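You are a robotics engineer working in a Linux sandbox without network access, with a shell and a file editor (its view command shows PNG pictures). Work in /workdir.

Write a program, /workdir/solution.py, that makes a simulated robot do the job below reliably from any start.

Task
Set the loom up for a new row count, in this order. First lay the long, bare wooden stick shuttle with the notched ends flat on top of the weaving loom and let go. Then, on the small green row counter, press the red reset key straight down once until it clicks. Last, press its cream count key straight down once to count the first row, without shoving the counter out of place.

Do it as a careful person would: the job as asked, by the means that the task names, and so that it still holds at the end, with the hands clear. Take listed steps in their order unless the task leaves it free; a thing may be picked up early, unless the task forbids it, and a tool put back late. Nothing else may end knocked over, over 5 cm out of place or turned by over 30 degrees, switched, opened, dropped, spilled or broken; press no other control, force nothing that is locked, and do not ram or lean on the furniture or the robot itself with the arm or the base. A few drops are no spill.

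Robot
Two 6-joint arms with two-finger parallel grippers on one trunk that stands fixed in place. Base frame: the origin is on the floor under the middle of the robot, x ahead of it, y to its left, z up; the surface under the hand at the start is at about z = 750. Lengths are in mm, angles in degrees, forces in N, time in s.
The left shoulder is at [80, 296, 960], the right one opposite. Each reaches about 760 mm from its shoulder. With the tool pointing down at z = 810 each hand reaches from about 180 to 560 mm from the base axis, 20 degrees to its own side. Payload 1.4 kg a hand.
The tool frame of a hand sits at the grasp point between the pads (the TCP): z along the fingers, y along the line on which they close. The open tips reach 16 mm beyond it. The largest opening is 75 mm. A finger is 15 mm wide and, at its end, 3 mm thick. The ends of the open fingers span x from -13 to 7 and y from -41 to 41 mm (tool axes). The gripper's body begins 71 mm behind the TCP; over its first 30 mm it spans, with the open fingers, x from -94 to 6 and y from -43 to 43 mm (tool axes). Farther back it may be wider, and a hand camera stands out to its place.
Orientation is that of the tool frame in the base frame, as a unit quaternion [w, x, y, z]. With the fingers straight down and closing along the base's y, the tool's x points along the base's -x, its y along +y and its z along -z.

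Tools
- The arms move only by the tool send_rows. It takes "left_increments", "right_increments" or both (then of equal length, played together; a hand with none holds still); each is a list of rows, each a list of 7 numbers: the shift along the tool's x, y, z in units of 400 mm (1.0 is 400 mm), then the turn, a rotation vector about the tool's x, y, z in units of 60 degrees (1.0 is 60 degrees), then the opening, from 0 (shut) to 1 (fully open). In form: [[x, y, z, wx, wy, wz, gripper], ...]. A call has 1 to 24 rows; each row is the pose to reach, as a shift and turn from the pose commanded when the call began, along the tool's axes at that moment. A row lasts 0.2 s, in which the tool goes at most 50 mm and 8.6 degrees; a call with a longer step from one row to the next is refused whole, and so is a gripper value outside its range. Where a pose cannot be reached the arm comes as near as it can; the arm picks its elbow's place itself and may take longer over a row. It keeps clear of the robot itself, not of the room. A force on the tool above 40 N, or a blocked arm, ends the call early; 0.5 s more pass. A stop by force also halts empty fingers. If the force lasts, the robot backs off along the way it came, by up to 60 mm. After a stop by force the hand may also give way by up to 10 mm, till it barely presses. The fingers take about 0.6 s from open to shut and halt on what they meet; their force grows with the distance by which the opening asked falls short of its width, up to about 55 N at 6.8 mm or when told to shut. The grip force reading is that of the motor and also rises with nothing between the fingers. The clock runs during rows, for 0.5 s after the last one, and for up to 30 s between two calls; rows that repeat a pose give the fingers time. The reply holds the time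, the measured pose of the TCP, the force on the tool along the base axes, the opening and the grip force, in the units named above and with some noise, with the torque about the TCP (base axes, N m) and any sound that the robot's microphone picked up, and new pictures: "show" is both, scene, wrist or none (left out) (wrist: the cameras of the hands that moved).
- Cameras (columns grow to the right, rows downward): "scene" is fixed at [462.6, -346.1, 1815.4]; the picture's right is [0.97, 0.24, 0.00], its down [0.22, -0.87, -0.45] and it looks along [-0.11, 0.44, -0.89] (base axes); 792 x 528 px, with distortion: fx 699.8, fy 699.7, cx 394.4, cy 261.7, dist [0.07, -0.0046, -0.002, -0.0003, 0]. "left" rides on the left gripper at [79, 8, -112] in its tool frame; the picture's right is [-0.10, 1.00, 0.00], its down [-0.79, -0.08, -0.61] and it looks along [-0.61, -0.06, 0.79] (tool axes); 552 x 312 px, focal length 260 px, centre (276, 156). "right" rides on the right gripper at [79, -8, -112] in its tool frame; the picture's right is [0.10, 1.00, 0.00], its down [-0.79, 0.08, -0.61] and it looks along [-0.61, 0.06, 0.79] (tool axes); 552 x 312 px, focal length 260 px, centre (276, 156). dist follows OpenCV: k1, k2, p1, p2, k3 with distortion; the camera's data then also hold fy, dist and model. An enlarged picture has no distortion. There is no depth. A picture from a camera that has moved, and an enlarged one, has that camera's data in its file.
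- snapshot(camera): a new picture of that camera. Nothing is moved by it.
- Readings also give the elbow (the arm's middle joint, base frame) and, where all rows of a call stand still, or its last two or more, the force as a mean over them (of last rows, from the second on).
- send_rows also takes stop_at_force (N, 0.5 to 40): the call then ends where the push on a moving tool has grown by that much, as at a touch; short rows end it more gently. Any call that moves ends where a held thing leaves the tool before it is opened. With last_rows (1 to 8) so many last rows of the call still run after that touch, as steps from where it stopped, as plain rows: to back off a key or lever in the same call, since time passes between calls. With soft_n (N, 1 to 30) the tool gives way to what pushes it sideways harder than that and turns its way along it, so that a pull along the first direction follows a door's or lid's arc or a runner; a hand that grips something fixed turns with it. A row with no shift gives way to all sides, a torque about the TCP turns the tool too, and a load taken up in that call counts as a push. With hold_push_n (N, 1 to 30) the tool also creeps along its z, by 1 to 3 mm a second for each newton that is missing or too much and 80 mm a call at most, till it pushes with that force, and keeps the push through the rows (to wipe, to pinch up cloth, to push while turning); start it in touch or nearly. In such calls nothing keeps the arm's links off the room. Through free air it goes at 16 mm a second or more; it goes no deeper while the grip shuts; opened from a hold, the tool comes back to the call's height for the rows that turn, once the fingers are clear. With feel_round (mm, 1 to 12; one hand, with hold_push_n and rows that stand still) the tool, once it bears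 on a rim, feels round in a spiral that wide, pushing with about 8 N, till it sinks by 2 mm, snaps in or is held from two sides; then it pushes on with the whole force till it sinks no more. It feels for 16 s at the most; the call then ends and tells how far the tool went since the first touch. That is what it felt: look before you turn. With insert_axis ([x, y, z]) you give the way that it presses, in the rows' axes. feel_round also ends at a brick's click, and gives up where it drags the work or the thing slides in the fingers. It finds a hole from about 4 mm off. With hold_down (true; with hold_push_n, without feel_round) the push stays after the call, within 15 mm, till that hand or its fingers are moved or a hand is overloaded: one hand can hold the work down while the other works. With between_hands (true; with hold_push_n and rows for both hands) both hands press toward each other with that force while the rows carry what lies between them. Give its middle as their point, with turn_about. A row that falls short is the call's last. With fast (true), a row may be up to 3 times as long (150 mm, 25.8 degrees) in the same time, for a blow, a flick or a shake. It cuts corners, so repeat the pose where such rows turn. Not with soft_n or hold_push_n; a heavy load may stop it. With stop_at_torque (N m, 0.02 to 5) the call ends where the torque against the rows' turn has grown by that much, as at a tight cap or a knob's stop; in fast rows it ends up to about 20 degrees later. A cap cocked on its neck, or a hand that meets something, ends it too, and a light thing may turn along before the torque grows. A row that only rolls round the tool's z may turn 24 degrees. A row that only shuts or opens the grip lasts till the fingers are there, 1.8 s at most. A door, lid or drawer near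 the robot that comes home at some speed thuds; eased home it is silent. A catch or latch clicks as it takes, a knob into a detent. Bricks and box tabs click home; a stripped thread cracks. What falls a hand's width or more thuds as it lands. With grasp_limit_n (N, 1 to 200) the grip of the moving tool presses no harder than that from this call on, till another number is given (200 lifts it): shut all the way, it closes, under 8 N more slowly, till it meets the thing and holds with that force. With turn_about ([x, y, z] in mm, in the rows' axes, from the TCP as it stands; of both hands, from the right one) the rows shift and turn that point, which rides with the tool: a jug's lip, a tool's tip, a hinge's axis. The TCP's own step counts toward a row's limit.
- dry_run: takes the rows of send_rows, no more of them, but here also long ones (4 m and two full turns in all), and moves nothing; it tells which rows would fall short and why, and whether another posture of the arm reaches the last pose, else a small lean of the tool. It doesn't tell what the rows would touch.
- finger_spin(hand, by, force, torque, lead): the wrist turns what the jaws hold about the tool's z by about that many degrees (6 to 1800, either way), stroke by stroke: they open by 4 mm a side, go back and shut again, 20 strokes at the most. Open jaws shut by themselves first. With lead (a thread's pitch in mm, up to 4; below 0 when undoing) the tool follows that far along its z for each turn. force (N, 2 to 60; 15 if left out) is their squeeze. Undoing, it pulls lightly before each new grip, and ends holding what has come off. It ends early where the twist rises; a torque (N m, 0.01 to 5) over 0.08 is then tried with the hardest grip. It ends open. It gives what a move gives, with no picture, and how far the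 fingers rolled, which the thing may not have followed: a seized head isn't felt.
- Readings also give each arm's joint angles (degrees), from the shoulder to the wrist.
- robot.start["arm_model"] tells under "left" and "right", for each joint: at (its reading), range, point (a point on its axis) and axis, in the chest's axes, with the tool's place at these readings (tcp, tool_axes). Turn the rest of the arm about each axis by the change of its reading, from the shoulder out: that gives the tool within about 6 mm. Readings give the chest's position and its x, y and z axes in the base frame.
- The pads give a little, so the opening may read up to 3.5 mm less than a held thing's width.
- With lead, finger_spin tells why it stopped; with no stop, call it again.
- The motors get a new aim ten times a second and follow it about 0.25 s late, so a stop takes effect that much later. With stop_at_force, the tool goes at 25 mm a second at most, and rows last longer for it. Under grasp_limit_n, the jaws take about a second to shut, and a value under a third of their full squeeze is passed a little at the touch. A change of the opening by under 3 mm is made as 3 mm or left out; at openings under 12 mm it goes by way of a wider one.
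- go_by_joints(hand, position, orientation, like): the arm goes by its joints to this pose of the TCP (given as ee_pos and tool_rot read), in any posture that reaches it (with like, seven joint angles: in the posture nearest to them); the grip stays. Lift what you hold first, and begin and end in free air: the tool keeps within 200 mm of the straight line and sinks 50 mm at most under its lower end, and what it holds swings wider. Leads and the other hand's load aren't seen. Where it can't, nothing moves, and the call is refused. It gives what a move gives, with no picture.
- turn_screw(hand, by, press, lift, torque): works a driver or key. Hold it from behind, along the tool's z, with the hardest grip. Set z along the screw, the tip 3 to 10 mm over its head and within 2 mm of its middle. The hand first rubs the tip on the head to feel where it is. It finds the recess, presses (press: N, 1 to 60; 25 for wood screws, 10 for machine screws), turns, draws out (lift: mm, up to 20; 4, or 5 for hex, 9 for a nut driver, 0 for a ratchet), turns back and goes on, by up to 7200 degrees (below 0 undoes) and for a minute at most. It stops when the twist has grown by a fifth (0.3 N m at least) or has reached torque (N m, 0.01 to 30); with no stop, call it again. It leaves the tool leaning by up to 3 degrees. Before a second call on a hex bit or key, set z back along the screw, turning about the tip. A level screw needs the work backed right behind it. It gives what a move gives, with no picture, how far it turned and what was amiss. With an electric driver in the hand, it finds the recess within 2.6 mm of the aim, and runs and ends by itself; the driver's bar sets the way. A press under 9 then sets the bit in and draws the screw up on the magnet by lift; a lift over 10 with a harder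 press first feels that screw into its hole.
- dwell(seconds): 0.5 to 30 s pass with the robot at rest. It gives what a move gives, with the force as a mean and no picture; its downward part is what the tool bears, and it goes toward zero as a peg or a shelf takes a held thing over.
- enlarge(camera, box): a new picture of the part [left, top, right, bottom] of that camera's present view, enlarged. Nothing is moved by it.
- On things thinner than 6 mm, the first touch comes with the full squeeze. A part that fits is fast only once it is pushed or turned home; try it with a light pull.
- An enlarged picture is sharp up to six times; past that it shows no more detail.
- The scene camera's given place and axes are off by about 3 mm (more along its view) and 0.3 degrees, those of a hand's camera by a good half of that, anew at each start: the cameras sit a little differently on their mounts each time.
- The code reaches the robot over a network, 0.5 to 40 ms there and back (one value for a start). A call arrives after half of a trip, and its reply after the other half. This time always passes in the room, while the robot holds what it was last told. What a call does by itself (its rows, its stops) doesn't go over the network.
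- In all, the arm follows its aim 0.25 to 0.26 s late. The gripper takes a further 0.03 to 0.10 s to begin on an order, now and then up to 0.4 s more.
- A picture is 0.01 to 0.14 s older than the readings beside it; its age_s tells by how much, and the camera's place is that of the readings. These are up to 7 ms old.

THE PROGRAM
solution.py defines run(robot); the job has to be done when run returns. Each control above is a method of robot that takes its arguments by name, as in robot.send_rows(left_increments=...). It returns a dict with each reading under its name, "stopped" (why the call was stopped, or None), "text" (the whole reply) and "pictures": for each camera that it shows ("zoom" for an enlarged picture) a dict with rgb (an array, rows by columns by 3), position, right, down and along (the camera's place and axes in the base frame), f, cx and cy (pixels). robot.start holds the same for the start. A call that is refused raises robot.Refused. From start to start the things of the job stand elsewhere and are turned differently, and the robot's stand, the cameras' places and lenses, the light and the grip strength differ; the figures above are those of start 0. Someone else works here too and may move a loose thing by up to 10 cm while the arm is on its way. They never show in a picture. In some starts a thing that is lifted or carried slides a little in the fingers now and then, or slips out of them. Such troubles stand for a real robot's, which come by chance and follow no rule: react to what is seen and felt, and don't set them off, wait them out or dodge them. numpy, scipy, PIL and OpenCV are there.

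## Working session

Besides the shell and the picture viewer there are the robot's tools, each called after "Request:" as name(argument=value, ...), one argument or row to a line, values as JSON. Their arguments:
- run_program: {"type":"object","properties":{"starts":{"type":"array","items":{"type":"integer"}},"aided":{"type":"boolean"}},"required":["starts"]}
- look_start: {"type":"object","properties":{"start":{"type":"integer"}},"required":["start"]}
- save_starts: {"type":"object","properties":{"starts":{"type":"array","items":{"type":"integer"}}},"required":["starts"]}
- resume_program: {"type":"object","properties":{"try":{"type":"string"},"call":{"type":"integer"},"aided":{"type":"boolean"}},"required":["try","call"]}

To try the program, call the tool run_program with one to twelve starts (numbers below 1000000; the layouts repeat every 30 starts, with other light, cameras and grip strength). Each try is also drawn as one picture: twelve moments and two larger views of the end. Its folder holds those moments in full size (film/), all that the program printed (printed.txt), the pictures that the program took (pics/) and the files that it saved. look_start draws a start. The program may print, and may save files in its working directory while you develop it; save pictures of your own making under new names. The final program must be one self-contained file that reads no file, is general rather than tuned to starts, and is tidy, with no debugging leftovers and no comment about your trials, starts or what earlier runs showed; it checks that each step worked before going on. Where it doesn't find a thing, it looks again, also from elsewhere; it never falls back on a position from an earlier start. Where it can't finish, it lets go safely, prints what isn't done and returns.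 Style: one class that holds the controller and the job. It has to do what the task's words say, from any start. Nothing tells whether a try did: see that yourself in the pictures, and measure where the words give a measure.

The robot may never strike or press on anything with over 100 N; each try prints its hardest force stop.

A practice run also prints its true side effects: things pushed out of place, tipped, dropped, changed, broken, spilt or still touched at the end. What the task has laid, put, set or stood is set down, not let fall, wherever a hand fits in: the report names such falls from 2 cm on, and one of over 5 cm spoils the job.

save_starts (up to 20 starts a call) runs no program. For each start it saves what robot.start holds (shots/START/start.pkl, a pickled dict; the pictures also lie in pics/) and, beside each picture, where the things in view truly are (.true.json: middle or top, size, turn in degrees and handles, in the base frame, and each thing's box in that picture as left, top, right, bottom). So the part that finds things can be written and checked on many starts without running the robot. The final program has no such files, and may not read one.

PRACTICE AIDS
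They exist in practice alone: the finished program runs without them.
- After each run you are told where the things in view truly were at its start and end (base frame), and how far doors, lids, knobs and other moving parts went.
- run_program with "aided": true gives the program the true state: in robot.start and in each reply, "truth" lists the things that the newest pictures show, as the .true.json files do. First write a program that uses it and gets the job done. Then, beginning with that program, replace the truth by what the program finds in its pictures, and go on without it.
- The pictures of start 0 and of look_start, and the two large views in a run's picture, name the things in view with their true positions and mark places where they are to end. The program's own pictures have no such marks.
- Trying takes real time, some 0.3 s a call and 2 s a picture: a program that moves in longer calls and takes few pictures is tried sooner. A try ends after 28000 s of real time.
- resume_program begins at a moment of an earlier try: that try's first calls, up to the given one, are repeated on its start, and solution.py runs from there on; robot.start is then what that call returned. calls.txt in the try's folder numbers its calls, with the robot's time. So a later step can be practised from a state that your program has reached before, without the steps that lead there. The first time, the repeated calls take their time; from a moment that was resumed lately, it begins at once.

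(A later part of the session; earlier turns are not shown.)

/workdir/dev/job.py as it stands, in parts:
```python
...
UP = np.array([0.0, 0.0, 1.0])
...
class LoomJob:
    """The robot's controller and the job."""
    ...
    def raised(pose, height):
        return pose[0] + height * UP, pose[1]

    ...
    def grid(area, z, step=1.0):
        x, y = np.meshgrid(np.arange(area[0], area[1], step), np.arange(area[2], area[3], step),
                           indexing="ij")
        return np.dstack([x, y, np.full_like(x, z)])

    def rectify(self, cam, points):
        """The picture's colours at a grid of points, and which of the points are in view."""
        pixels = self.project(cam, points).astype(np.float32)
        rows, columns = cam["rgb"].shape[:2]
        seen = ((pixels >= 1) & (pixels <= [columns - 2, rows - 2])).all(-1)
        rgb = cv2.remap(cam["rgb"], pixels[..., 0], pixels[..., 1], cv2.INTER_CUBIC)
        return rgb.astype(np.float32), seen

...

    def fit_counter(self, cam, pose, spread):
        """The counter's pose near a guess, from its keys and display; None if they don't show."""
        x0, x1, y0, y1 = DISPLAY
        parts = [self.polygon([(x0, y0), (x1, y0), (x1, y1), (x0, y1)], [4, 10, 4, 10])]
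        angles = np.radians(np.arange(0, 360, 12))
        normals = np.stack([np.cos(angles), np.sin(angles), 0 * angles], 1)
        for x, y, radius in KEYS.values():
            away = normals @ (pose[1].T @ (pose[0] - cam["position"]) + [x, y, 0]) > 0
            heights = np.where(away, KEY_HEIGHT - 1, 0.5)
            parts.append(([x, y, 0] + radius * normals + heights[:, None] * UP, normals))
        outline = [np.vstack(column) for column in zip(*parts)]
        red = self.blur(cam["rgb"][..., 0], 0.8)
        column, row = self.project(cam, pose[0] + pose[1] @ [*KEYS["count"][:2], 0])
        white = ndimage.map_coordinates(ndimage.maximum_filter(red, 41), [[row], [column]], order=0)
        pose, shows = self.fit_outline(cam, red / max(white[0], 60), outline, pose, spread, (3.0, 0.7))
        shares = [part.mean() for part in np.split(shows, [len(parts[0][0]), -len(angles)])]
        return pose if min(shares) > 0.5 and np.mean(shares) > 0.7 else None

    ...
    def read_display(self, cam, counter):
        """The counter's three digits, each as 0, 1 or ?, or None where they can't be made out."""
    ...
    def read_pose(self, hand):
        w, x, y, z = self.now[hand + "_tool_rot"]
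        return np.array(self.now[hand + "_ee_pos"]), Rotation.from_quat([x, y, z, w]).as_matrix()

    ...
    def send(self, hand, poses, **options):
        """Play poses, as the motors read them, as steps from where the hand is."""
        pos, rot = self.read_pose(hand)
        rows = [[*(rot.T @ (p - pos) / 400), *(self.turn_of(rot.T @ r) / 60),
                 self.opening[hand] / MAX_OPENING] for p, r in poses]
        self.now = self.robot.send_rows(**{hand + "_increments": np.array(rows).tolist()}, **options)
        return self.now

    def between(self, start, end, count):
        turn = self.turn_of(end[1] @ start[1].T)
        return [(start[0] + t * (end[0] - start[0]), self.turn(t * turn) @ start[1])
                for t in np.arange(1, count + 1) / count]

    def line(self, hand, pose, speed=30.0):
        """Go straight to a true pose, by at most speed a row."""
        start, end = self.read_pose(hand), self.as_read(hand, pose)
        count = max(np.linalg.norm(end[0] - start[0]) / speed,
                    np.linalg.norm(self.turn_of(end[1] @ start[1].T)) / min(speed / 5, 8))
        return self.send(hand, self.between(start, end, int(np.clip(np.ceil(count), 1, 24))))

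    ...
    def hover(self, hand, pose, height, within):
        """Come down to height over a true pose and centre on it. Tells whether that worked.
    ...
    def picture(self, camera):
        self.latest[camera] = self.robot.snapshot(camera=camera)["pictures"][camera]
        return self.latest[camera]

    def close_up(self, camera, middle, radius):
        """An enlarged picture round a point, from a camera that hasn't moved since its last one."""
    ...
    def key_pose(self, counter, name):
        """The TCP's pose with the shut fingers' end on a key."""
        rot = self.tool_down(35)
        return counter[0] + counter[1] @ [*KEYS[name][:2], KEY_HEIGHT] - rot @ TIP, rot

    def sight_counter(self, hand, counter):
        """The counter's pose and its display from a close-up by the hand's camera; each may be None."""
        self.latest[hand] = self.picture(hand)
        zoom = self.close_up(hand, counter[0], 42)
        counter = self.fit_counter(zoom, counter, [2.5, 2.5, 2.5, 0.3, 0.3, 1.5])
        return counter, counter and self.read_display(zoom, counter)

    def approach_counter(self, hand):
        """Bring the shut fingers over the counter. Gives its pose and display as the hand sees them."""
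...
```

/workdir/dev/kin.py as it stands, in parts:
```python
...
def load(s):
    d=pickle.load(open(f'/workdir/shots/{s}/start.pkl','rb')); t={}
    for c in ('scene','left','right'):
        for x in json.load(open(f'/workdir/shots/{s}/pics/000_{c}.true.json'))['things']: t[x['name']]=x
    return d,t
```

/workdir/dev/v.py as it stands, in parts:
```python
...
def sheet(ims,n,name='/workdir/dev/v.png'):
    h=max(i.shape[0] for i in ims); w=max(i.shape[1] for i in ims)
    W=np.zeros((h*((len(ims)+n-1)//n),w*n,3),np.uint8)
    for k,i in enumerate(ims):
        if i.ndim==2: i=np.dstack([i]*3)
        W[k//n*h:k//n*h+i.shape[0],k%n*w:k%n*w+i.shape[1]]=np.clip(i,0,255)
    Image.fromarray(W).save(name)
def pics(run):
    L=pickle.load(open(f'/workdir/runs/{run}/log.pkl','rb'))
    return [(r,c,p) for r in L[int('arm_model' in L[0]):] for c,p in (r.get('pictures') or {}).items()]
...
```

Request:
run_program(
  starts=[0,2,6,22,28,27],
  aided=true,
)

```text
start 0: the program ran to its end; ended at 137 s after 117 calls; force stops 0; side effects: none; picture: runs/010_start0/film.png
truly, at the start (base frame, mm): long stick shuttle middle [574.0, -32.0, 753.0], turned -180.0 degrees; weaving loom middle [494.0, 294.0, 763.0], turned -14.0 degrees; row counter reset key middle [301.0, -10.0, 771.0], slid to -0.0 (shut 0.0, open 2.0); row counter count key middle [301.0, -44.0, 771.0], slid to -0.0 (shut 0.0, open 2.0); yellow weft yarn middle [353.0, 199.0, 766.0]; yellow weft yarn middle [352.0, 200.0, 766.0]; yellow weft yarn middle [330.0, 195.0, 768.0]; yellow weft yarn middle [327.0, 196.0, 768.0]; yellow weft yarn middle [341.0, 211.0, 759.0]; yellow weft yarn middle [338.0, 215.0, 758.0]; white weft yarn middle [385.0, 155.0, 757.0]; white weft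 yarn middle [383.0, 154.0, 757.0]; copper weaving needle middle [413.0, 107.0, 752.0], turned 6.0 degrees; warp thread middle [550.0, 212.0, 773.0]; warp thread middle [551.0, 217.0, 773.0]; warp thread middle [553.0, 223.0, 773.0]
truly, at the end (base frame, mm): long stick shuttle middle [515.0, 307.0, 774.0], turned -105.0 degrees; weaving loom middle [494.0, 294.0, 763.0], turned -14.0 degrees; row counter reset key middle [300.0, -11.0, 771.0], slid to -0.0 (shut 0.0, open 2.0); row counter count key middle [300.0, -45.0, 771.0], slid to -0.0 (shut 0.0, open 2.0); kitchen scale middle [340.0, -510.0, 759.0], turned 90.0 degrees; thin cream skein middle [300.0, 637.0, 763.0]; small green yarn ball middle [351.0, 573.0, 764.0]; speckled white skein middle [269.0, 701.0, 771.0]; pale green skein middle [313.0, 710.0, 766.0]; white skein middle [403.0, 618.0, 769.0]; kitchen scale tare button middle [426.0, -455.0, 769.0], slid to -0.0 (shut 0.0, open 2.0); small red skein middle [360.0, 713.0, 758.0]; thick straw skein middle [367.0, 745.0, 777.0]; small shuttle with beige yarn middle [354.0, -304.0, 755.0], turned -170.0 degrees; small shuttle with white yarn middle [342.0, -252.0, 755.0], turned -174.0 degrees; knot of waste yarn middle [466.0, -333.0, 758.0]
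truly, parts that move: row counter reset key slides from 0 (shut) to 2 (open) mm: -0 at the start, -0 to 1.1 on the way, -0 at the end; row counter count key slides from 0 (shut) to 2 (open) mm: -0 at the start, -0 to 1.4 on the way, -0 at the end; kitchen scale tare button slides from 0 (shut) to 2 (open) mm: -0 at the start, -0 to -0 on the way, -0 at the end; warp beam wing nut turns from 0 (shut) to 180 (open) degrees: 0 at the start, 0 to 0 on the way, 0 at the end; cloth beam wing nut turns from 0 (shut) to 180 (open) degrees: 0 at the start, 0 to 0 on the way, 0 at the end
Stopped: the counter doesn't show 001. Not done: counting the first row.

start 2: the program ran to its end; ended at 109 s after 100 calls; force stops 0; side effects: none; picture: runs/010_start2/film.png
truly, at the start (base frame, mm): long stick shuttle middle [535.0, 17.0, 753.0], turned 172.0 degrees; weaving loom middle [544.0, 294.0, 763.0], turned -14.0 degrees; row counter reset key middle [351.0, -10.0, 771.0], slid to -0.0 (shut 0.0, open 2.0); row counter count key middle [351.0, -44.0, 771.0], slid to -0.0 (shut 0.0, open 2.0); small shuttle with yellow yarn middle [380.0, -200.0, 755.0], turned -178.0 degrees; row counter middle [340.0, -30.0, 759.0], turned 90.0 degrees; small shuttle with white yarn middle [392.0, -252.0, 755.0], turned -174.0 degrees; cloth beam wing nut middle [286.0, 179.0, 764.0], turned to 0.0 degrees (shut 0.0, open 180.0); yellow weft yarn middle [377.0, 196.0, 768.0]; yellow weft yarn middle [380.0, 195.0, 768.0]; yellow weft yarn middle [403.0, 199.0, 766.0]; yellow weft yarn middle [402.0, 200.0, 766.0]; copper weaving needle middle [376.0, 105.0, 753.0], turned -87.0 degrees; yellow weft yarn middle [388.0, 215.0, 758.0]; yellow weft yarn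 middle [391.0, 211.0, 759.0]; small shuttle with beige yarn middle [404.0, -304.0, 755.0], turned -170.0 degrees
truly, at the end (base frame, mm): long stick shuttle middle [574.0, 270.0, 774.0], turned -104.0 degrees; weaving loom middle [544.0, 294.0, 763.0], turned -14.0 degrees; row counter reset key middle [348.0, -13.0, 771.0], slid to -0.0 (shut 0.0, open 2.0); row counter count key middle [348.0, -47.0, 771.0], slid to -0.0 (shut 0.0, open 2.0); kitchen scale middle [390.0, -510.0, 759.0], turned 90.0 degrees; thin cream skein middle [351.0, 637.0, 763.0]; small green yarn ball middle [401.0, 572.0, 764.0]; speckled white skein middle [319.0, 701.0, 771.0]; pale green skein middle [363.0, 710.0, 766.0]; white skein middle [453.0, 618.0, 769.0]; kitchen scale tare button middle [476.0, -455.0, 769.0], slid to -0.0 (shut 0.0, open 2.0); small red skein middle [411.0, 713.0, 758.0]; thick straw skein middle [417.0, 744.0, 777.0]; small shuttle with beige yarn middle [404.0, -304.0, 755.0], turned -170.0 degrees; small shuttle with white yarn middle [392.0, -252.0, 755.0], turned -174.0 degrees; grey and orange skein middle [401.0, 834.0, 767.0]
truly, parts that move: row counter reset key slides from 0 (shut) to 2 (open) mm: -0 at the start, -0 to 1.4 on the way, -0 at the end; row counter count key slides from 0 (shut) to 2 (open) mm: -0 at the start, -0 to 1.5 on the way, -0 at the end; cloth beam wing nut turns from 0 (shut) to 180 (open) degrees: 0 at the start, 0 to 0 on the way, 0 at the end; kitchen scale tare button slides from 0 (shut) to 2 (open) mm: -0 at the start, -0 to -0 on the way, -0 at the end; warp beam wing nut turns from 0 (shut) to 180 (open) degrees: 0 at the start, 0 to 0 on the way, 0 at the end
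Stopped: the counter doesn't show 001. Not done: counting the first row.

start 6: the program ran to its end; ended at 142 s after 115 calls; force stops 0; side effects: none; picture: runs/010_start6/film.png
truly, at the start (base frame, mm): long stick shuttle middle [415.0, -51.0, 753.0], turned 10.0 degrees; weaving loom middle [444.0, 244.0, 763.0], turned -14.0 degrees; row counter reset key middle [251.0, -60.0, 771.0], slid to -0.0 (shut 0.0, open 2.0); row counter count key middle [251.0, -94.0, 771.0], slid to -0.0 (shut 0.0, open 2.0); long silver weaving needle middle [460.0, -175.0, 752.0], turned 90.0 degrees; small shuttle with yellow yarn middle [280.0, -250.0, 755.0], turned -178.0 degrees; row counter middle [240.0, -80.0, 759.0], turned 90.0 degrees; yellow weft yarn middle [277.0, 146.0, 768.0]; yellow weft yarn middle [280.0, 145.0, 768.0]; small shuttle with white yarn middle [292.0, -302.0, 755.0], turned -174.0 degrees; yellow weft yarn middle [303.0, 149.0, 766.0]; yellow weft yarn middle [302.0, 150.0, 766.0]; cloth beam wing nut middle [186.0, 129.0, 764.0], turned to 0.0 degrees (shut 0.0, open 180.0); yellow weft yarn middle [291.0, 161.0, 759.0]; yellow weft yarn middle [288.0, 165.0, 758.0]; white weft yarn middle [333.0, 104.0, 757.0]
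truly, at the end (base frame, mm): long stick shuttle middle [473.0, 242.0, 774.0], turned 75.0 degrees; weaving loom middle [444.0, 244.0, 763.0], turned -14.0 degrees; row counter reset key middle [249.0, -62.0, 771.0], slid to -0.0 (shut 0.0, open 2.0); row counter count key middle [249.0, -96.0, 771.0], slid to -0.0 (shut 0.0, open 2.0); small green yarn ball middle [301.0, 522.0, 764.0]; thin cream skein middle [251.0, 587.0, 763.0]; kitchen scale middle [290.0, -560.0, 759.0], turned 90.0 degrees; speckled white skein middle [219.0, 651.0, 771.0]; white skein middle [353.0, 568.0, 769.0]; pale green skein middle [263.0, 660.0, 766.0]; kitchen scale tare button middle [376.0, -505.0, 769.0], slid to -0.0 (shut 0.0, open 2.0); small red skein middle [311.0, 663.0, 758.0]; thick straw skein middle [317.0, 694.0, 777.0]; small shuttle with beige yarn middle [304.0, -354.0, 755.0], turned -170.0 degrees; knot of waste yarn middle [415.0, -383.0, 758.0]; small shuttle with white yarn middle [292.0, -302.0, 755.0], turned -174.0 degrees
truly, parts that move: row counter reset key slides from 0 (shut) to 2 (open) mm: -0 at the start, -0 to 1.5 on the way, -0 at the end; row counter count key slides from 0 (shut) to 2 (open) mm: -0 at the start, -0 to 1.5 on the way, -0 at the end; cloth beam wing nut turns from 0 (shut) to 180 (open) degrees: 0 at the start, 0 to 0 on the way, 0 at the end; kitchen scale tare button slides from 0 (shut) to 2 (open) mm: -0 at the start, -0 to -0 on the way, -0 at the end; warp beam wing nut turns from 0 (shut) to 180 (open) degrees: 0 at the start, 0 to 0 on the way, 0 at the end
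The shuttle lies on the loom and the counter is at row 1.

start 22: the program ran to its end; ended at 134 s after 115 calls; force stops 0; side effects: none; picture: runs/010_start22/film.png
truly, at the start (base frame, mm): long stick shuttle middle [636.0, -55.0, 753.0], turned -3.0 degrees; weaving loom middle [544.0, 244.0, 763.0], turned -14.0 degrees; row counter reset key middle [351.0, -60.0, 771.0], slid to -0.0 (shut 0.0, open 2.0); row counter count key middle [351.0, -94.0, 771.0], slid to -0.0 (shut 0.0, open 2.0); cloth beam wing nut middle [286.0, 129.0, 764.0], turned to 0.0 degrees (shut 0.0, open 180.0); yellow weft yarn middle [377.0, 146.0, 768.0]; yellow weft yarn middle [380.0, 145.0, 768.0]; yellow weft yarn middle [403.0, 149.0, 766.0]; yellow weft yarn middle [402.0, 150.0, 766.0]; yellow weft yarn middle [388.0, 165.0, 758.0]; yellow weft yarn middle [391.0, 161.0, 759.0]; copper weaving needle middle [376.0, 55.0, 753.0], turned -87.0 degrees; white weft yarn middle [433.0, 104.0, 757.0]; white weft yarn middle [435.0, 104.0, 757.0]; kitchen scale middle [390.0, -560.0, 759.0], turned 90.0 degrees; small shuttle with beige yarn middle [404.0, -354.0, 755.0], turned -170.0 degrees
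truly, at the end (base frame, mm): long stick shuttle middle [568.0, 252.0, 774.0], turned 76.0 degrees; weaving loom middle [544.0, 244.0, 763.0], turned -14.0 degrees; row counter reset key middle [350.0, -61.0, 771.0], slid to -0.0 (shut 0.0, open 2.0); row counter count key middle [350.0, -95.0, 771.0], slid to -0.0 (shut 0.0, open 2.0); thin cream skein middle [351.0, 587.0, 763.0]; speckled white skein middle [319.0, 651.0, 771.0]; kitchen scale middle [390.0, -560.0, 759.0], turned 90.0 degrees; small green yarn ball middle [401.0, 522.0, 764.0]; pale green skein middle [363.0, 660.0, 766.0]; white skein middle [453.0, 568.0, 769.0]; kitchen scale tare button middle [476.0, -505.0, 769.0], slid to -0.0 (shut 0.0, open 2.0); thick straw skein middle [417.0, 694.0, 777.0]; small shuttle with beige yarn middle [404.0, -354.0, 755.0], turned -170.0 degrees; small shuttle with white yarn middle [392.0, -302.0, 755.0], turned -174.0 degrees; knot of waste yarn middle [515.0, -383.0, 758.0]; small shuttle with yellow yarn middle [380.0, -250.0, 755.0], turned -178.0 degrees
truly, parts that move: row counter reset key slides from 0 (shut) to 2 (open) mm: -0 at the start, -0 to 0.9 on the way, -0 at the end; row counter count key slides from 0 (shut) to 2 (open) mm: -0 at the start, -0 to 1.4 on the way, -0 at the end; cloth beam wing nut turns from 0 (shut) to 180 (open) degrees: 0 at the start, 0 to 0 on the way, 0 at the end; kitchen scale tare button slides from 0 (shut) to 2 (open) mm: -0 at the start, -0 to -0 on the way, -0 at the end; warp beam wing nut turns from 0 (shut) to 180 (open) degrees: 0 at the start, 0 to 0 on the way, 0 at the end
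The shuttle lies on the loom and the counter is at row 1.

start 28: the program ran to its end; ended at 295 s after 157 calls; force stops 0; side effects: none; picture: runs/010_start28/film.png
truly, at the start (base frame, mm): long stick shuttle middle [450.0, -83.0, 753.0], turned -95.0 degrees; weaving loom middle [494.0, 294.0, 763.0], turned -14.0 degrees; row counter reset key middle [301.0, -10.0, 771.0], slid to -0.0 (shut 0.0, open 2.0); row counter count key middle [301.0, -44.0, 771.0], slid to -0.0 (shut 0.0, open 2.0); yellow weft yarn middle [330.0, 195.0, 768.0]; yellow weft yarn middle [327.0, 196.0, 768.0]; yellow weft yarn middle [353.0, 199.0, 766.0]; yellow weft yarn middle [352.0, 200.0, 766.0]; kitchen scale middle [340.0, -510.0, 759.0], turned 90.0 degrees; yellow weft yarn middle [341.0, 211.0, 759.0]; yellow weft yarn middle [338.0, 215.0, 758.0]; white weft yarn middle [383.0, 154.0, 757.0]; white weft yarn middle [385.0, 155.0, 757.0]; kitchen scale tare button middle [426.0, -455.0, 769.0], slid to -0.0 (shut 0.0, open 2.0); cloth beam wing nut middle [236.0, 179.0, 764.0], turned to 0.0 degrees (shut 0.0, open 180.0); copper weaving needle middle [326.0, 105.0, 753.0], turned -87.0 degrees
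truly, at the end (base frame, mm): long stick shuttle middle [450.0, -83.0, 753.0], turned -95.0 degrees; weaving loom middle [494.0, 294.0, 763.0], turned -14.0 degrees; row counter reset key middle [301.0, -10.0, 771.0], slid to -0.0 (shut 0.0, open 2.0); row counter count key middle [301.0, -44.0, 771.0], slid to -0.0 (shut 0.0, open 2.0); kitchen scale middle [340.0, -510.0, 759.0], turned 90.0 degrees; thin cream skein middle [300.0, 637.0, 763.0]; small green yarn ball middle [351.0, 573.0, 764.0]; speckled white skein middle [269.0, 701.0, 771.0]; pale green skein middle [313.0, 710.0, 766.0]; white skein middle [403.0, 618.0, 769.0]; kitchen scale tare button middle [426.0, -455.0, 769.0], slid to -0.0 (shut 0.0, open 2.0); small red skein middle [360.0, 713.0, 758.0]; thick straw skein middle [367.0, 745.0, 777.0]; small shuttle with beige yarn middle [354.0, -304.0, 755.0], turned -170.0 degrees; grey and orange skein middle [351.0, 834.0, 767.0]; small shuttle with white yarn middle [342.0, -252.0, 755.0], turned -174.0 degrees
truly, parts that move: row counter reset key slides from 0 (shut) to 2 (open) mm: -0 at the start, -0 to -0 on the way, -0 at the end; row counter count key slides from 0 (shut) to 2 (open) mm: -0 at the start, -0 to -0 on the way, -0 at the end; kitchen scale tare button slides from 0 (shut) to 2 (open) mm: -0 at the start, -0 to -0 on the way, -0 at the end; cloth beam wing nut turns from 0 (shut) to 180 (open) degrees: 0 at the start, 0 to 0 on the way, 0 at the end; warp beam wing nut turns from 0 (shut) to 180 (open) degrees: 0 at the start, 0 to 0 on the way, 0 at the end
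Stopped: the shuttle isn't seen lying on the loom. Not done: laying the shuttle on the loom, resetting the counter, counting the first row.

start 27: the program ran to its end; ended at 138 s after 116 calls; force stops 0; side effects: none; picture: runs/010_start27/film.png
truly, at the start (base frame, mm): long stick shuttle middle [553.0, -42.0, 753.0], turned 17.0 degrees; weaving loom middle [494.0, 244.0, 763.0], turned -14.0 degrees; row counter reset key middle [301.0, -60.0, 771.0], slid to -0.0 (shut 0.0, open 2.0); row counter count key middle [301.0, -94.0, 771.0], slid to -0.0 (shut 0.0, open 2.0); small shuttle with yellow yarn middle [330.0, -250.0, 755.0], turned -178.0 degrees; row counter middle [290.0, -80.0, 759.0], turned 90.0 degrees; small shuttle with white yarn middle [342.0, -302.0, 755.0], turned -174.0 degrees; long silver weaving needle middle [510.0, -175.0, 752.0], turned 90.0 degrees; yellow weft yarn middle [327.0, 146.0, 768.0]; yellow weft yarn middle [330.0, 145.0, 768.0]; yellow weft yarn middle [353.0, 149.0, 766.0]; yellow weft yarn middle [352.0, 150.0, 766.0]; yellow weft yarn middle [338.0, 165.0, 758.0]; yellow weft yarn middle [341.0, 161.0, 759.0]; small shuttle with beige yarn middle [354.0, -354.0, 755.0], turned -170.0 degrees; white weft yarn middle [383.0, 104.0, 757.0]
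truly, at the end (base frame, mm): long stick shuttle middle [522.0, 235.0, 774.0], turned 75.0 degrees; weaving loom middle [494.0, 244.0, 763.0], turned -14.0 degrees; row counter reset key middle [300.0, -61.0, 771.0], slid to -0.0 (shut 0.0, open 2.0); row counter count key middle [300.0, -95.0, 771.0], slid to -0.0 (shut 0.0, open 2.0); thin cream skein middle [301.0, 587.0, 763.0]; speckled white skein middle [269.0, 651.0, 771.0]; kitchen scale middle [340.0, -560.0, 759.0], turned 90.0 degrees; small green yarn ball middle [351.0, 522.0, 764.0]; pale green skein middle [313.0, 660.0, 766.0]; white skein middle [403.0, 568.0, 769.0]; thick straw skein middle [367.0, 694.0, 777.0]; kitchen scale tare button middle [426.0, -505.0, 769.0], slid to -0.0 (shut 0.0, open 2.0); small shuttle with beige yarn middle [354.0, -354.0, 755.0], turned -170.0 degrees; small shuttle with white yarn middle [342.0, -302.0, 755.0], turned -174.0 degrees; knot of waste yarn middle [465.0, -383.0, 758.0]; small shuttle with yellow yarn middle [330.0, -250.0, 755.0], turned -178.0 degrees
truly, parts that move: row counter reset key slides from 0 (shut) to 2 (open) mm: -0 at the start, -0 to 1.4 on the way, -0 at the end; row counter count key slides from 0 (shut) to 2 (open) mm: -0 at the start, -0 to 1.5 on the way, -0 at the end; warp beam wing nut turns from 0 (shut) to 180 (open) degrees: 0 at the start, 0 to 0 on the way, 0 at the end; cloth beam wing nut turns from 0 (shut) to 180 (open) degrees: 0 at the start, 0 to 0 on the way, 0 at the end; kitchen scale tare button slides from 0 (shut) to 2 (open) mm: -0 at the start, -0 to -0 on the way, -0 at the end
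The shuttle lies on the loom and the counter is at row 1.
```

```bash
cd /workdir && grep -n -E "^(press|sight_counter|approach)|click" runs/010_start{0,2}/trace.txt | cut -c1-210; sed -n '/^approach_counter/,$p' runs/010_start2/trace.txt | grep '#' | cut -c1-110; grep -v '^    #' runs/010_start28/trace.txt | head -24 | cut -c1-190
```

```text
runs/010_start0/trace.txt:122:sight_counter (right ([289.5, -26.5, 767.0] R[-0.4, -0.0, 0.0])) -> (([289.1, -26.5, 766.9] R[-0.4, -0.0, 0.0]) None) [0.4s]
runs/010_start0/trace.txt:123:approach_counter (right) -> (([289.1, -26.5, 766.9] R[-0.4, -0.0, 0.0]) None) [4.9s]
runs/010_start0/trace.txt:132:sight_counter (right ([289.1, -26.5, 766.9] R[-0.4, -0.0, 0.0])) -> (([288.8, -25.4, 765.8] R[-0.6, 0.0, 0.0]) 0??) [0.3s]
runs/010_start0/trace.txt:141:    #90 t116.0 r n1 [293.9, -5.7, 789.8] F[-1.3, -2.8, 2.8] w0.0  ['heard: click']
runs/010_start0/trace.txt:144:press (right ([289.1, -26.5, 766.9] R[-0.4, -0.0, 0.0]) reset) -> True [0.4s]
runs/010_start0/trace.txt:147:sight_counter (right ([289.1, -26.5, 766.9] R[-0.4, -0.0, 0.0])) -> (([288.1, -26.1, 766.6] R[-0.4, -0.0, 0.0]) 000) [0.3s]
runs/010_start0/trace.txt:157:sight_counter (right ([288.1, -26.1, 766.6] R[-0.4, -0.0, 0.0])) -> (([288.7, -26.8, 765.2] R[-0.7, 0.0, 0.1]) 000) [0.4s]
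runs/010_start0/trace.txt:167:    #111 t130.6 r n1 [295.8, -39.1, 788.7] F[-0.2, 0.2, 3.1] w0.0  ['heard: click']
runs/010_start0/trace.txt:170:press (right ([288.1, -26.1, 766.6] R[-0.4, -0.0, 0.0]) count) -> True [0.5s]
runs/010_start0/trace.txt:173:sight_counter (right ([288.1, -26.1, 766.6] R[-0.4, -0.0, 0.0])) -> (([288.6, -27.1, 766.3] R[-0.6, -0.0, 0.0]) 00?) [0.4s]
runs/010_start2/trace.txt:90:sight_counter (right ([346.2, -24.9, 767.0] R[-0.9, -0.0, 0.0])) -> (([346.0, -23.6, 764.3] R[-0.1, -0.0, -0.0]) 0??) [0.3s]
runs/010_start2/trace.txt:91:approach_counter (right) -> (([346.0, -23.6, 764.3] R[-0.1, -0.0, -0.0]) 0??) [7.6s]
runs/010_start2/trace.txt:100:sight_counter (right ([346.0, -23.6, 764.3] R[-0.1, -0.0, -0.0])) -> (([345.3, -22.0, 764.6] R[-0.4, 0.0, 0.0]) 0??) [0.3s]
runs/010_start2/trace.txt:113:    #73 t88.9 r n1 [354.0, 0.1, 790.3] F[0.9, 0.7, 2.4] w0.0  ['heard: click']
runs/010_start2/trace.txt:114:    #74 t89.8 r n2 [348.7, -5.8, 812.4] F[-1.0, -2.1, -1.7] w0.0  ['heard: click']
runs/010_start2/trace.txt:116:press (right ([346.0, -23.6, 764.3] R[-0.1, -0.0, -0.0]) reset) -> True [0.5s]
runs/010_start2/trace.txt:119:sight_counter (right ([346.0, -23.6, 764.3] R[-0.1, -0.0, -0.0])) -> (([343.6, -23.8, 764.9] R[-0.2, -0.0, -0.0]) 000) [0.3s]
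runs/010_start2/trace.txt:128:sight_counter (right ([343.6, -23.8, 764.9] R[-0.2, -0.0, -0.0])) -> (([344.7, -24.8, 763.7] R[-0.5, -0.0, 0.1]) 000) [0.2s]
runs/010_start2/trace.txt:139:    #94 t102.9 r n1 [352.0, -38.9, 789.4] F[-0.1, -0.1, 3.2] w0.0  ['heard: click']
runs/010_start2/trace.txt:140:    #95 t103.8 r n2 [347.3, -43.7, 813.0] F[-0.6, 0.3, -2.9] w0.0  ['heard: click']
runs/010_start2/trace.txt:142:press (right ([343.6, -23.8, 764.9] R[-0.2, -0.0, -0.0]) count) -> True [0.4s]
runs/010_start2/trace.txt:145:sight_counter (right ([343.6, -23.8, 764.9] R[-0.2, -0.0, -0.0])) -> (([343.5, -25.5, 764.0] R[-0.7, -0.0, 0.0]) 00?) [0.2s]
    #55 t76.4 r n2 [354.1, -2.2, 844.0] F[2.5, 1.9, 2.0] w0.0  
    #56 t77.5 r n3 [351.6, -4.4, 824.5] F[1.7, 0.0, 1.0] w0.0  
    #57 t78.2 r n1 [351.6, -4.2, 818.0] F[1.7, 1.7, 1.6] w0.0  
    #58 t79.0 r n1 [350.4, -5.5, 812.8] F[-1.9, -1.2, 1.0] w0.0  
    #59 t79.7 r n1 [352.3, -4.8, 812.6] F[1.8, 1.2, 0.1] w0.0  
    #60 snapshot right [([574.0, 270.0, 774.0], -104.0, 1)]
    #61 enlarge right [([574.0, 270.0, 774.0], -104.0, 1)]
    #62 t80.7 r n1 [353.9, -1.9, 807.7] F[-0.9, -0.5, 2.3] w0.0  
    #63 t81.5 r n1 [352.7, -2.9, 802.8] F[0.3, 0.5, 2.6] w0.0  
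    #64 t82.2 r n1 [350.8, -4.1, 798.5] F[-4.5, -5.8, 0.7] w0.0  
    #65 t82.9 r n1 [350.1, -4.0, 796.8] F[-1.7, -2.6, 0.6] w0.0  
    #66 t83.6 r n1 [351.1, -3.2, 797.6] F[-5.2, -5.8, 1.1] w0.0  
    #67 t84.3 r n1 [352.2, -1.7, 796.4] F[-2.9, -4.5, 1.0] w0.0  
    #68 t85.1 r n1 [352.1, -2.1, 794.7] F[-1.6, -2.5, 0.8] w0.0  
    #69 t85.8 r n1 [353.0, -1.2, 793.7] F[-0.1, -0.5, 1.5] w0.0  
    #70 t86.7 r n1 [353.8, -0.2, 792.6] F[3.2, 2.6, 0.9] w0.0  
    #71 t87.4 r n1 [354.5, -0.4, 791.4] F[-2.6, -2.7, 3.3] w0.0  
    #72 t88.2 r n1 [354.1, 0.1, 791.0] F[0.5, 0.6, 2.4] w0.0  
    #73 t88.9 r n1 [354.0, 0.1, 790.3] F[0.9, 0.7, 2.4] w0.0  ['heard: click']
    #74 t89.8 r n2 [348.7, -5.8, 812.4] F[-1.0, -2.1, -1.7] w0.0  ['heard: click']
    #75 t90.5 r n1 [355.1, 1.1, 831.1] F[-1.0, -1.1, -2.8] w0.0  
    #76 snapshot right [([574.0, 270.0, 774.0], -104.0, 1)]
    #77 enlarge right [([574.0, 270.0, 774.0], -104.0, 1)]
    #78 t91.8 r n2 [350.0, -35.9, 844.4] F[3.9, 4.5, -1.1] w0.0  
    #79 t92.9 r n3 [351.8, -35.6, 835.2] F[1.7, 2.4, 2.0] w0.0  
    #80 t93.8 r n2 [350.6, -36.9, 822.2] F[-0.1, 0.0, 1.4] w0.0  
    #81 t94.6 r n1 [350.2, -39.5, 816.1] F[-1.5, -0.1, 1.6] w0.0  
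    #82 t95.3 r n1 [349.3, -40.1, 812.4] F[-3.9, -2.6, 1.3] w0.0  
    #83 snapshot right [([574.0, 270.0, 774.0], -104.0, 1)]
    #84 enlarge right [([574.0, 270.0, 774.0], -104.0, 1)]
    #85 t96.4 r n2 [351.0, -38.4, 805.6] F[-1.1, 0.4, 1.9] w0.0  
    #86 t97.1 r n1 [350.6, -38.9, 801.1] F[-5.9, -4.3, 0.8] w0.0  
    #87 t97.9 r n1 [351.1, -39.0, 797.2] F[2.7, 2.1, 1.7] w0.0  
    #88 t98.6 r n1 [351.4, -39.4, 796.2] F[-0.6, -0.7, 1.0] w0.0  
    #89 t99.3 r n1 [352.4, -38.6, 795.5] F[-1.2, -0.1, 2.0] w0.0  
    #90 t100.0 r n1 [351.7, -39.0, 793.4] F[0.7, 1.9, 0.7] w0.0  
    #91 t100.7 r n1 [351.8, -38.7, 792.1] F[-1.8, -0.8, 2.5] w0.0  
    #92 t101.5 r n1 [352.1, -39.0, 790.6] F[-0.1, 0.3, 2.7] w0.0  
    #93 t102.2 r n1 [352.1, -38.8, 790.4] F[-0.4, 0.6, 1.8] w0.0  
    #94 t102.9 r n1 [352.0, -38.9, 789.4] F[-0.1, -0.1, 3.2] w0.0  ['heard: click']
    #95 t103.8 r n2 [347.3, -43.7, 813.0] F[-0.6, 0.3, -2.9] w0.0  ['heard: click']
    #96 t104.6 r n1 [353.6, -38.6, 831.1] F[3.3, 2.2, -2.1] w0.0  
    #97 snapshot right [([574.0, 270.0, 774.0], -104.0, 1)]
    #98 enlarge right [([574.0, 270.0, 774.0], -104.0, 1)]
    #99 t105.7 r n2 [353.1, -39.4, 873.4] F[-1.4, -1.2, -2.5] w0.0  
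    #100 t109.4 r n15 [229.3, -540.9, 961.6] F[2.2, -0.8, -0.2] w0.0  
find_loom () -> ([493.1, 288.9, 771.5] R[-14.2, 0.0, 0.0]) [1.7s]
find_shuttle (scene) -> ([446.0, -85.6, 757.0] R[84.9, 0.0, -0.0]) [5.4s]
plan  -> (([446.0, -85.6, 757.0] R[-95.1, -0.0, 0.0]) (0 25) ([515.8, 297.1, 778.5] R[75.8, 0.0, 0.0])) [0.5s]
take_fix (left) -> True [1.8s]
   fix [-7.0, -6.7, -1.3, 0.2, -1.2, 0.3]
sight_shuttle (left ([446.0, -85.6, 757.0] R[-95.1, -0.0, 0.0]) 6) -> ([446.1, -85.6, 757.0] R[-95.1, -0.0, 0.0]) [2.4s]
hover (left ([446.3, -83.9, 766.8] R[84.9, 25.0, 180.0]) 26) -> True [0.0s]
take_fix (left) -> True [1.2s]
   fix [-6.2, -5.3, -2.4, -0.1, -1.1, 0.4]
sight_shuttle (left ([446.1, -85.6, 757.0] R[-95.1, -0.0, 0.0]) 3) -> None [1.7s]
pick (left ([446.0, -85.6, 757.0] R[-95.1, -0.0, 0.0]) (0 25)) -> False [4.2s]
find_loom () -> ([493.2, 288.9, 771.5] R[-14.2, 0.0, 0.0]) [1.7s]
find_shuttle (scene) -> ([446.0, -85.6, 757.0] R[84.9, 0.0, -0.0]) [4.4s]
plan  -> (([446.0, -85.6, 757.0] R[-95.1, -0.0, 0.0]) (0 25) ([515.9, 297.0, 778.5] R[75.8, 0.0, 0.0])) [0.6s]
take_fix (left) -> True [1.1s]
   fix [-7.3, -6.5, -1.3, 0.1, -1.2, 0.3]
sight_shuttle (left ([446.0, -85.6, 757.0] R[-95.1, -0.0, 0.0]) 6) -> ([445.9, -85.8, 757.0] R[-95.1, -0.0, 0.0]) [1.6s]
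hover (left ([446.1, -84.0, 766.8] R[84.9, 25.0, 180.0]) 26) -> True [0.0s]
take_fix (left) -> True [0.9s]
   fix [-5.8, -7.4, -1.8, 0.0, -1.1, 0.4]
sight_shuttle (left ([445.9, -85.8, 757.0] R[-95.1, -0.0, 0.0]) 3) -> None [1.3s]
pick (left ([446.0, -85.6, 757.0] R[-95.1, -0.0, 0.0]) (0 25)) -> False [3.1s]
find_loom () -> ([493.3, 288.8, 771.5] R[-14.2, 0.0, 0.0]) [2.0s]
find_shuttle (scene) -> ([446.0, -85.6, 757.0] R[84.9, 0.0, -0.0]) [5.0s]
```

```bash
cd /workdir/dev && cat > t5.py <<'E'
from v import *
from job import *
import glob
class Rb: pass
ims=[]
for run in sys.argv[1:]:
  for d in sorted(glob.glob(f'/workdir/runs/{run}')):
    L=pickle.load(open(d+'/log.pkl','rb')); F=pickle.load(open(d+'/fits.pkl','rb'))
    rb=Rb(); rb.start=L[0]; j=LoomJob(rb); out=[]
    for name,n,a,r in F:
        if name!='fit_counter' or a[2][0]!=2.5: continue
        c=r or a[1]
        pts=j.grid((-24,-2,-22,22),0,.25)@c[1].T+c[0]
        im=np.ascontiguousarray(j.rectify(a[0],pts)[0]); t=str(r and j.read_display(a[0],r)); out.append(t)
        cv2.putText(im,t,(0,12),0,.45,(255,0,0),1); ims.append(im)
    print(d[-12:],out)
sheet(ims,5)
E
python3 t5.py '010_*'
```

```text
s/010_start0 ['None', '0??', '000', '000', '00?']
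s/010_start2 ['0??', '0??', '000', '000', '00?']
/010_start22 ['0??', '0??', '000', '000', '001']
/010_start27 ['0??', '0??', '000', '000', '001']
/010_start28 []
s/010_start6 ['None', '0??', '000', '000', '001']
```

View /workdir/dev/v.png

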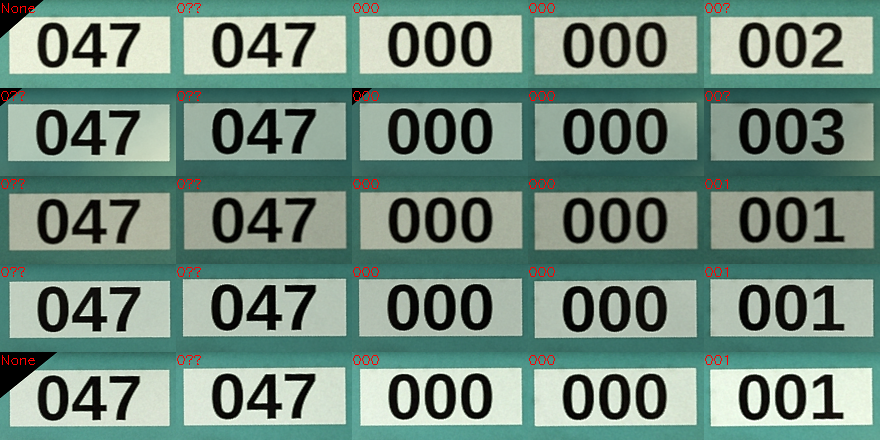

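```bash
cd /workdir/dev && cat > e1.py <<'E'


import pickle
def run(robot):
    j = LoomJob(robot); hand = 'right'; rec = []
    counter, _ = j.approach_counter(hand)
    shoulder = np.array(robot.start["arm_model"][hand]["point"][0])
    for var in VARS:
        pose = j.key_pose(counter, 'count')
        j.line(hand, j.raised(pose, 40)); j.hover(hand, pose, 22, 2)
        c0, _ = j.sight_counter(hand, counter); counter = c0 or counter
        pose = j.key_pose(counter, 'count')
        j.hover(hand, pose, 9, 1.5)
        gap = j.gap(hand, pose); pos, rot = j.read_pose(hand)
        out = np.r_[(pos - shoulder)[:2], 0]; out /= np.linalg.norm(out)
        kind, over, comp = var
        if kind == 'open':
            bottom = pos - (gap + over) * UP
            rows = j.between((pos, rot), (bottom, rot), 3) + [(bottom, rot), (bottom + 48 * UP + comp * out, rot), (bottom + 70 * UP + comp * out, rot)]
            r = j.send(hand, rows)
        if kind == 'fast':
            bottom = pos - (gap + over) * UP
            rows = j.between((pos, rot), (bottom, rot), 3) + [(bottom, rot), (bottom + 75 * UP + comp * out, rot), (bottom + 75 * UP + comp * out, rot)]
            r = j.send(hand, rows, fast=True)
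        if kind == 'stop':
            bottom = pos - (gap + 30) * UP
            rows = j.between((pos, rot), (bottom, rot), 8) + [(bottom + 48 * UP + comp * out, rot), (bottom + 70 * UP + comp * out, rot)]
            r = j.send(hand, rows, stop_at_force=over, last_rows=2)
        end = j.read_pose(hand)[0] - pos
        j.picture(hand); z = j.close_up(hand, counter[0], 42)
        c1 = j.fit_counter(z, counter, [2.5, 2.5, 2.5, 0.3, 0.3, 1.5]) or counter
        tr = [t['centre'] for t in robot.snapshot(camera=hand).get('truth', []) if 'count key' in t['name']]
        pts = j.grid((-24, -2, -18, 18), 0, .35) @ c1[1].T + c1[0]
        rec.append((var, gap, end, r.get('heard'), r['stopped'], tr, j.rectify(z, pts)[0], r['text']))
        counter = c1
    pickle.dump(rec, open('rec.pkl', 'wb'))
VARS = [('open', 8, 0)] * 3 + [('open', 8, 7)] * 3 + [('open', 16, 7)] * 3 + [('fast', 12, 7)] * 3 + [('stop', 6, 7)] * 3
E
cat job.py e1.py > ../solution.py
cat > t6.py <<'E'
from v import *
import glob
ims=[]
for d in sorted(glob.glob(f'/workdir/runs/{sys.argv[1]}')):
    R=pickle.load(open(d+'/rec.pkl','rb')); print(d)
    for var,gap,end,h,st,tr,im,txt in R:
        print(var,round(gap,1),end.round(),h,(st or '')[:40],tr[0][:2] if tr else ''); ims.append(im)
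sheet(ims,len(R))
E
```

```text
(no output)
```

Request:
run_program(
  starts=[2,0],
  aided=true,
)

```text
start 2: the program ran to its end; ended at 149 s after 218 calls; force stops 0; side effects: none; picture: runs/011_start2/film.png
truly, at the start (base frame, mm): long stick shuttle middle [535.0, 17.0, 753.0], turned 172.0 degrees; weaving loom middle [544.0, 294.0, 763.0], turned -14.0 degrees; row counter reset key middle [351.0, -10.0, 771.0], slid to -0.0 (shut 0.0, open 2.0); row counter count key middle [351.0, -44.0, 771.0], slid to -0.0 (shut 0.0, open 2.0); small shuttle with yellow yarn middle [380.0, -200.0, 755.0], turned -178.0 degrees; row counter middle [340.0, -30.0, 759.0], turned 90.0 degrees; small shuttle with white yarn middle [392.0, -252.0, 755.0], turned -174.0 degrees; cloth beam wing nut middle [286.0, 179.0, 764.0], turned to 0.0 degrees (shut 0.0, open 180.0); yellow weft yarn middle [377.0, 196.0, 768.0]; yellow weft yarn middle [380.0, 195.0, 768.0]; yellow weft yarn middle [403.0, 199.0, 766.0]; yellow weft yarn middle [402.0, 200.0, 766.0]; copper weaving needle middle [376.0, 105.0, 753.0], turned -87.0 degrees; yellow weft yarn middle [388.0, 215.0, 758.0]; yellow weft yarn middle [391.0, 211.0, 759.0]; small shuttle with beige yarn middle [404.0, -304.0, 755.0], turned -170.0 degrees
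truly, at the end (base frame, mm): long stick shuttle middle [535.0, 17.0, 753.0], turned 172.0 degrees; weaving loom middle [544.0, 294.0, 763.0], turned -14.0 degrees; row counter reset key middle [343.0, -12.0, 771.0], slid to -0.0 (shut 0.0, open 2.0); row counter count key middle [342.0, -46.0, 771.0], slid to -0.0 (shut 0.0, open 2.0); row counter middle [332.0, -32.0, 759.0], turned 88.0 degrees; copper weaving needle middle [376.0, 105.0, 753.0], turned -87.0 degrees; small shuttle with yellow yarn middle [380.0, -200.0, 755.0], turned -178.0 degrees; copper weaving needle middle [463.0, 107.0, 752.0], turned 6.0 degrees; white weft yarn middle [433.0, 154.0, 757.0]; white weft yarn middle [435.0, 154.0, 757.0]; small shuttle with white yarn middle [392.0, -252.0, 755.0], turned -174.0 degrees; cloth beam wing nut middle [286.0, 179.0, 764.0], turned to 0.0 degrees (shut 0.0, open 180.0); long silver weaving needle middle [560.0, -125.0, 752.0], turned 90.0 degrees; yellow weft yarn middle [380.0, 195.0, 768.0]; thin cream skein middle [351.0, 637.0, 763.0]; yellow weft yarn middle [377.0, 196.0, 768.0]
truly, parts that move: row counter reset key slides from 0 (shut) to 2 (open) mm: -0 at the start, -0 to -0 on the way, -0 at the end; row counter count key slides from 0 (shut) to 2 (open) mm: -0 at the start, -0 to -0 on the way, -0 at the end; cloth beam wing nut turns from 0 (shut) to 180 (open) degrees: 0 at the start, 0 to 0 on the way, 0 at the end; kitchen scale tare button slides from 0 (shut) to 2 (open) mm: -0 at the start, -0 to -0 on the way, -0 at the end

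start 0: the program ran to its end; ended at 152 s after 215 calls; force stops 0; side effects: none; picture: runs/011_start0/film.png
truly, at the start (base frame, mm): long stick shuttle middle [574.0, -32.0, 753.0], turned -180.0 degrees; weaving loom middle [494.0, 294.0, 763.0], turned -14.0 degrees; row counter reset key middle [301.0, -10.0, 771.0], slid to -0.0 (shut 0.0, open 2.0); row counter count key middle [301.0, -44.0, 771.0], slid to -0.0 (shut 0.0, open 2.0); yellow weft yarn middle [353.0, 199.0, 766.0]; yellow weft yarn middle [352.0, 200.0, 766.0]; yellow weft yarn middle [330.0, 195.0, 768.0]; yellow weft yarn middle [327.0, 196.0, 768.0]; yellow weft yarn middle [341.0, 211.0, 759.0]; yellow weft yarn middle [338.0, 215.0, 758.0]; white weft yarn middle [385.0, 155.0, 757.0]; white weft yarn middle [383.0, 154.0, 757.0]; copper weaving needle middle [413.0, 107.0, 752.0], turned 6.0 degrees; warp thread middle [550.0, 212.0, 773.0]; warp thread middle [551.0, 217.0, 773.0]; warp thread middle [553.0, 223.0, 773.0]
truly, at the end (base frame, mm): long stick shuttle middle [574.0, -32.0, 753.0], turned -180.0 degrees; weaving loom middle [494.0, 294.0, 763.0], turned -14.0 degrees; row counter reset key middle [292.0, -11.0, 771.0], slid to -0.0 (shut 0.0, open 2.0); row counter count key middle [290.0, -44.0, 771.0], slid to -0.0 (shut 0.0, open 2.0); row counter middle [280.0, -30.0, 759.0], turned 88.0 degrees; copper weaving needle middle [326.0, 105.0, 753.0], turned -87.0 degrees; small shuttle with yellow yarn middle [330.0, -200.0, 755.0], turned -178.0 degrees; copper weaving needle middle [413.0, 107.0, 752.0], turned 6.0 degrees; thin cream skein middle [300.0, 637.0, 763.0]; white weft yarn middle [383.0, 154.0, 757.0]; white weft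 yarn middle [385.0, 155.0, 757.0]; small green yarn ball middle [351.0, 573.0, 764.0]; small shuttle with white yarn middle [342.0, -252.0, 755.0], turned -174.0 degrees; cloth beam wing nut middle [236.0, 179.0, 764.0], turned to 0.0 degrees (shut 0.0, open 180.0); speckled white skein middle [269.0, 701.0, 771.0]; yellow weft yarn middle [330.0, 195.0, 768.0]
truly, parts that move: row counter reset key slides from 0 (shut) to 2 (open) mm: -0 at the start, -0 to -0 on the way, -0 at the end; row counter count key slides from 0 (shut) to 2 (open) mm: -0 at the start, -0 to -0 on the way, -0 at the end; kitchen scale tare button slides from 0 (shut) to 2 (open) mm: -0 at the start, -0 to -0 on the way, -0 at the end; cloth beam wing nut turns from 0 (shut) to 180 (open) degrees: 0 at the start, 0 to 0 on the way, 0 at the end
```

```bash
cd /workdir/dev && python3 t6.py '011_*'
```

```text
/workdir/runs/011_start0
('open', 8, 0) 9.6 [-4. -4. 42.] click  [300.0, -45.0]
('open', 8, 0) 7.5 [-4. -3. 46.] click, click  [299.0, -46.0]
('open', 8, 0) 9.5 [-4. -4. 42.] click, click  [297.0, -47.0]
('open', 8, 7) 9.8 [ 3.  2. 44.] click  [297.0, -47.0]
('open', 8, 7) 8.3 [ 2.  2. 46.] click, click  [296.0, -47.0]
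('open', 8, 7) 8.7 [ 2.  1. 44.] click, click  [295.0, -47.0]
('open', 16, 7) 8.6 [ 1. -0. 36.] click  [295.0, -47.0]
('open', 16, 7) 8.3 [ 0.  1. 38.] click, click  [294.0, -47.0]
('open', 16, 7) 9.6 [ 1. -0. 34.] click  [294.0, -46.0]
('fast', 12, 7) 10.9 [ 1.  0. 39.] click  [293.0, -46.0]
('fast', 12, 7) 7.9 [ 4.  4. 50.] click, click, click  [293.0, -44.0]
('fast', 12, 7) 10.4 [ 0. -1. 41.] click, click  [293.0, -44.0]
('stop', 6, 7) 10.4 [ 3.  4. 55.] click  [292.0, -44.0]
('stop', 6, 7) 7.8 [ 3.  2. 56.] click, click, click  [290.0, -44.0]
('stop', 6, 7) 7.8 [ 5.  6. 58.] click  [290.0, -44.0]
/workdir/runs/011_start2
('open', 8, 0) 10.6 [-4. -3. 40.] click, click  [350.0, -45.0]
('open', 8, 0) 9.3 [-3. -3. 40.] click, click  [348.0, -46.0]
('open', 8, 0) 10.1 [-4. -4. 39.] click, click  [346.0, -47.0]
('open', 8, 7) 9.0 [ 2.  0. 39.] click  [346.0, -47.0]
('open', 8, 7) 10.8 [ 2.  2. 39.] click  [346.0, -47.0]
('open', 8, 7) 8.5 [ 2.  0. 42.] click  [346.0, -47.0]
('open', 16, 7) 10.2 [ 1.  0. 32.] click  [346.0, -47.0]
('open', 16, 7) 10.6 [ 1.  0. 28.] click  [345.0, -47.0]
('open', 16, 7) 9.0 [ 0.  1. 33.] click  [345.0, -47.0]
('fast', 12, 7) 8.9 [ 2.  2. 42.] click  [345.0, -47.0]
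('fast', 12, 7) 9.5 [ 1.  1. 42.] click  [344.0, -46.0]
('fast', 12, 7) 9.3 [ 0.  1. 42.] click  [343.0, -46.0]
('stop', 6, 7) 8.9 [ 3.  3. 55.] click  [343.0, -46.0]
('stop', 6, 7) 10.0 [ 4.  4. 54.] click  [343.0, -46.0]
('stop', 6, 7) 6.8 [ 6.  5. 58.] click  [342.0, -46.0]
```

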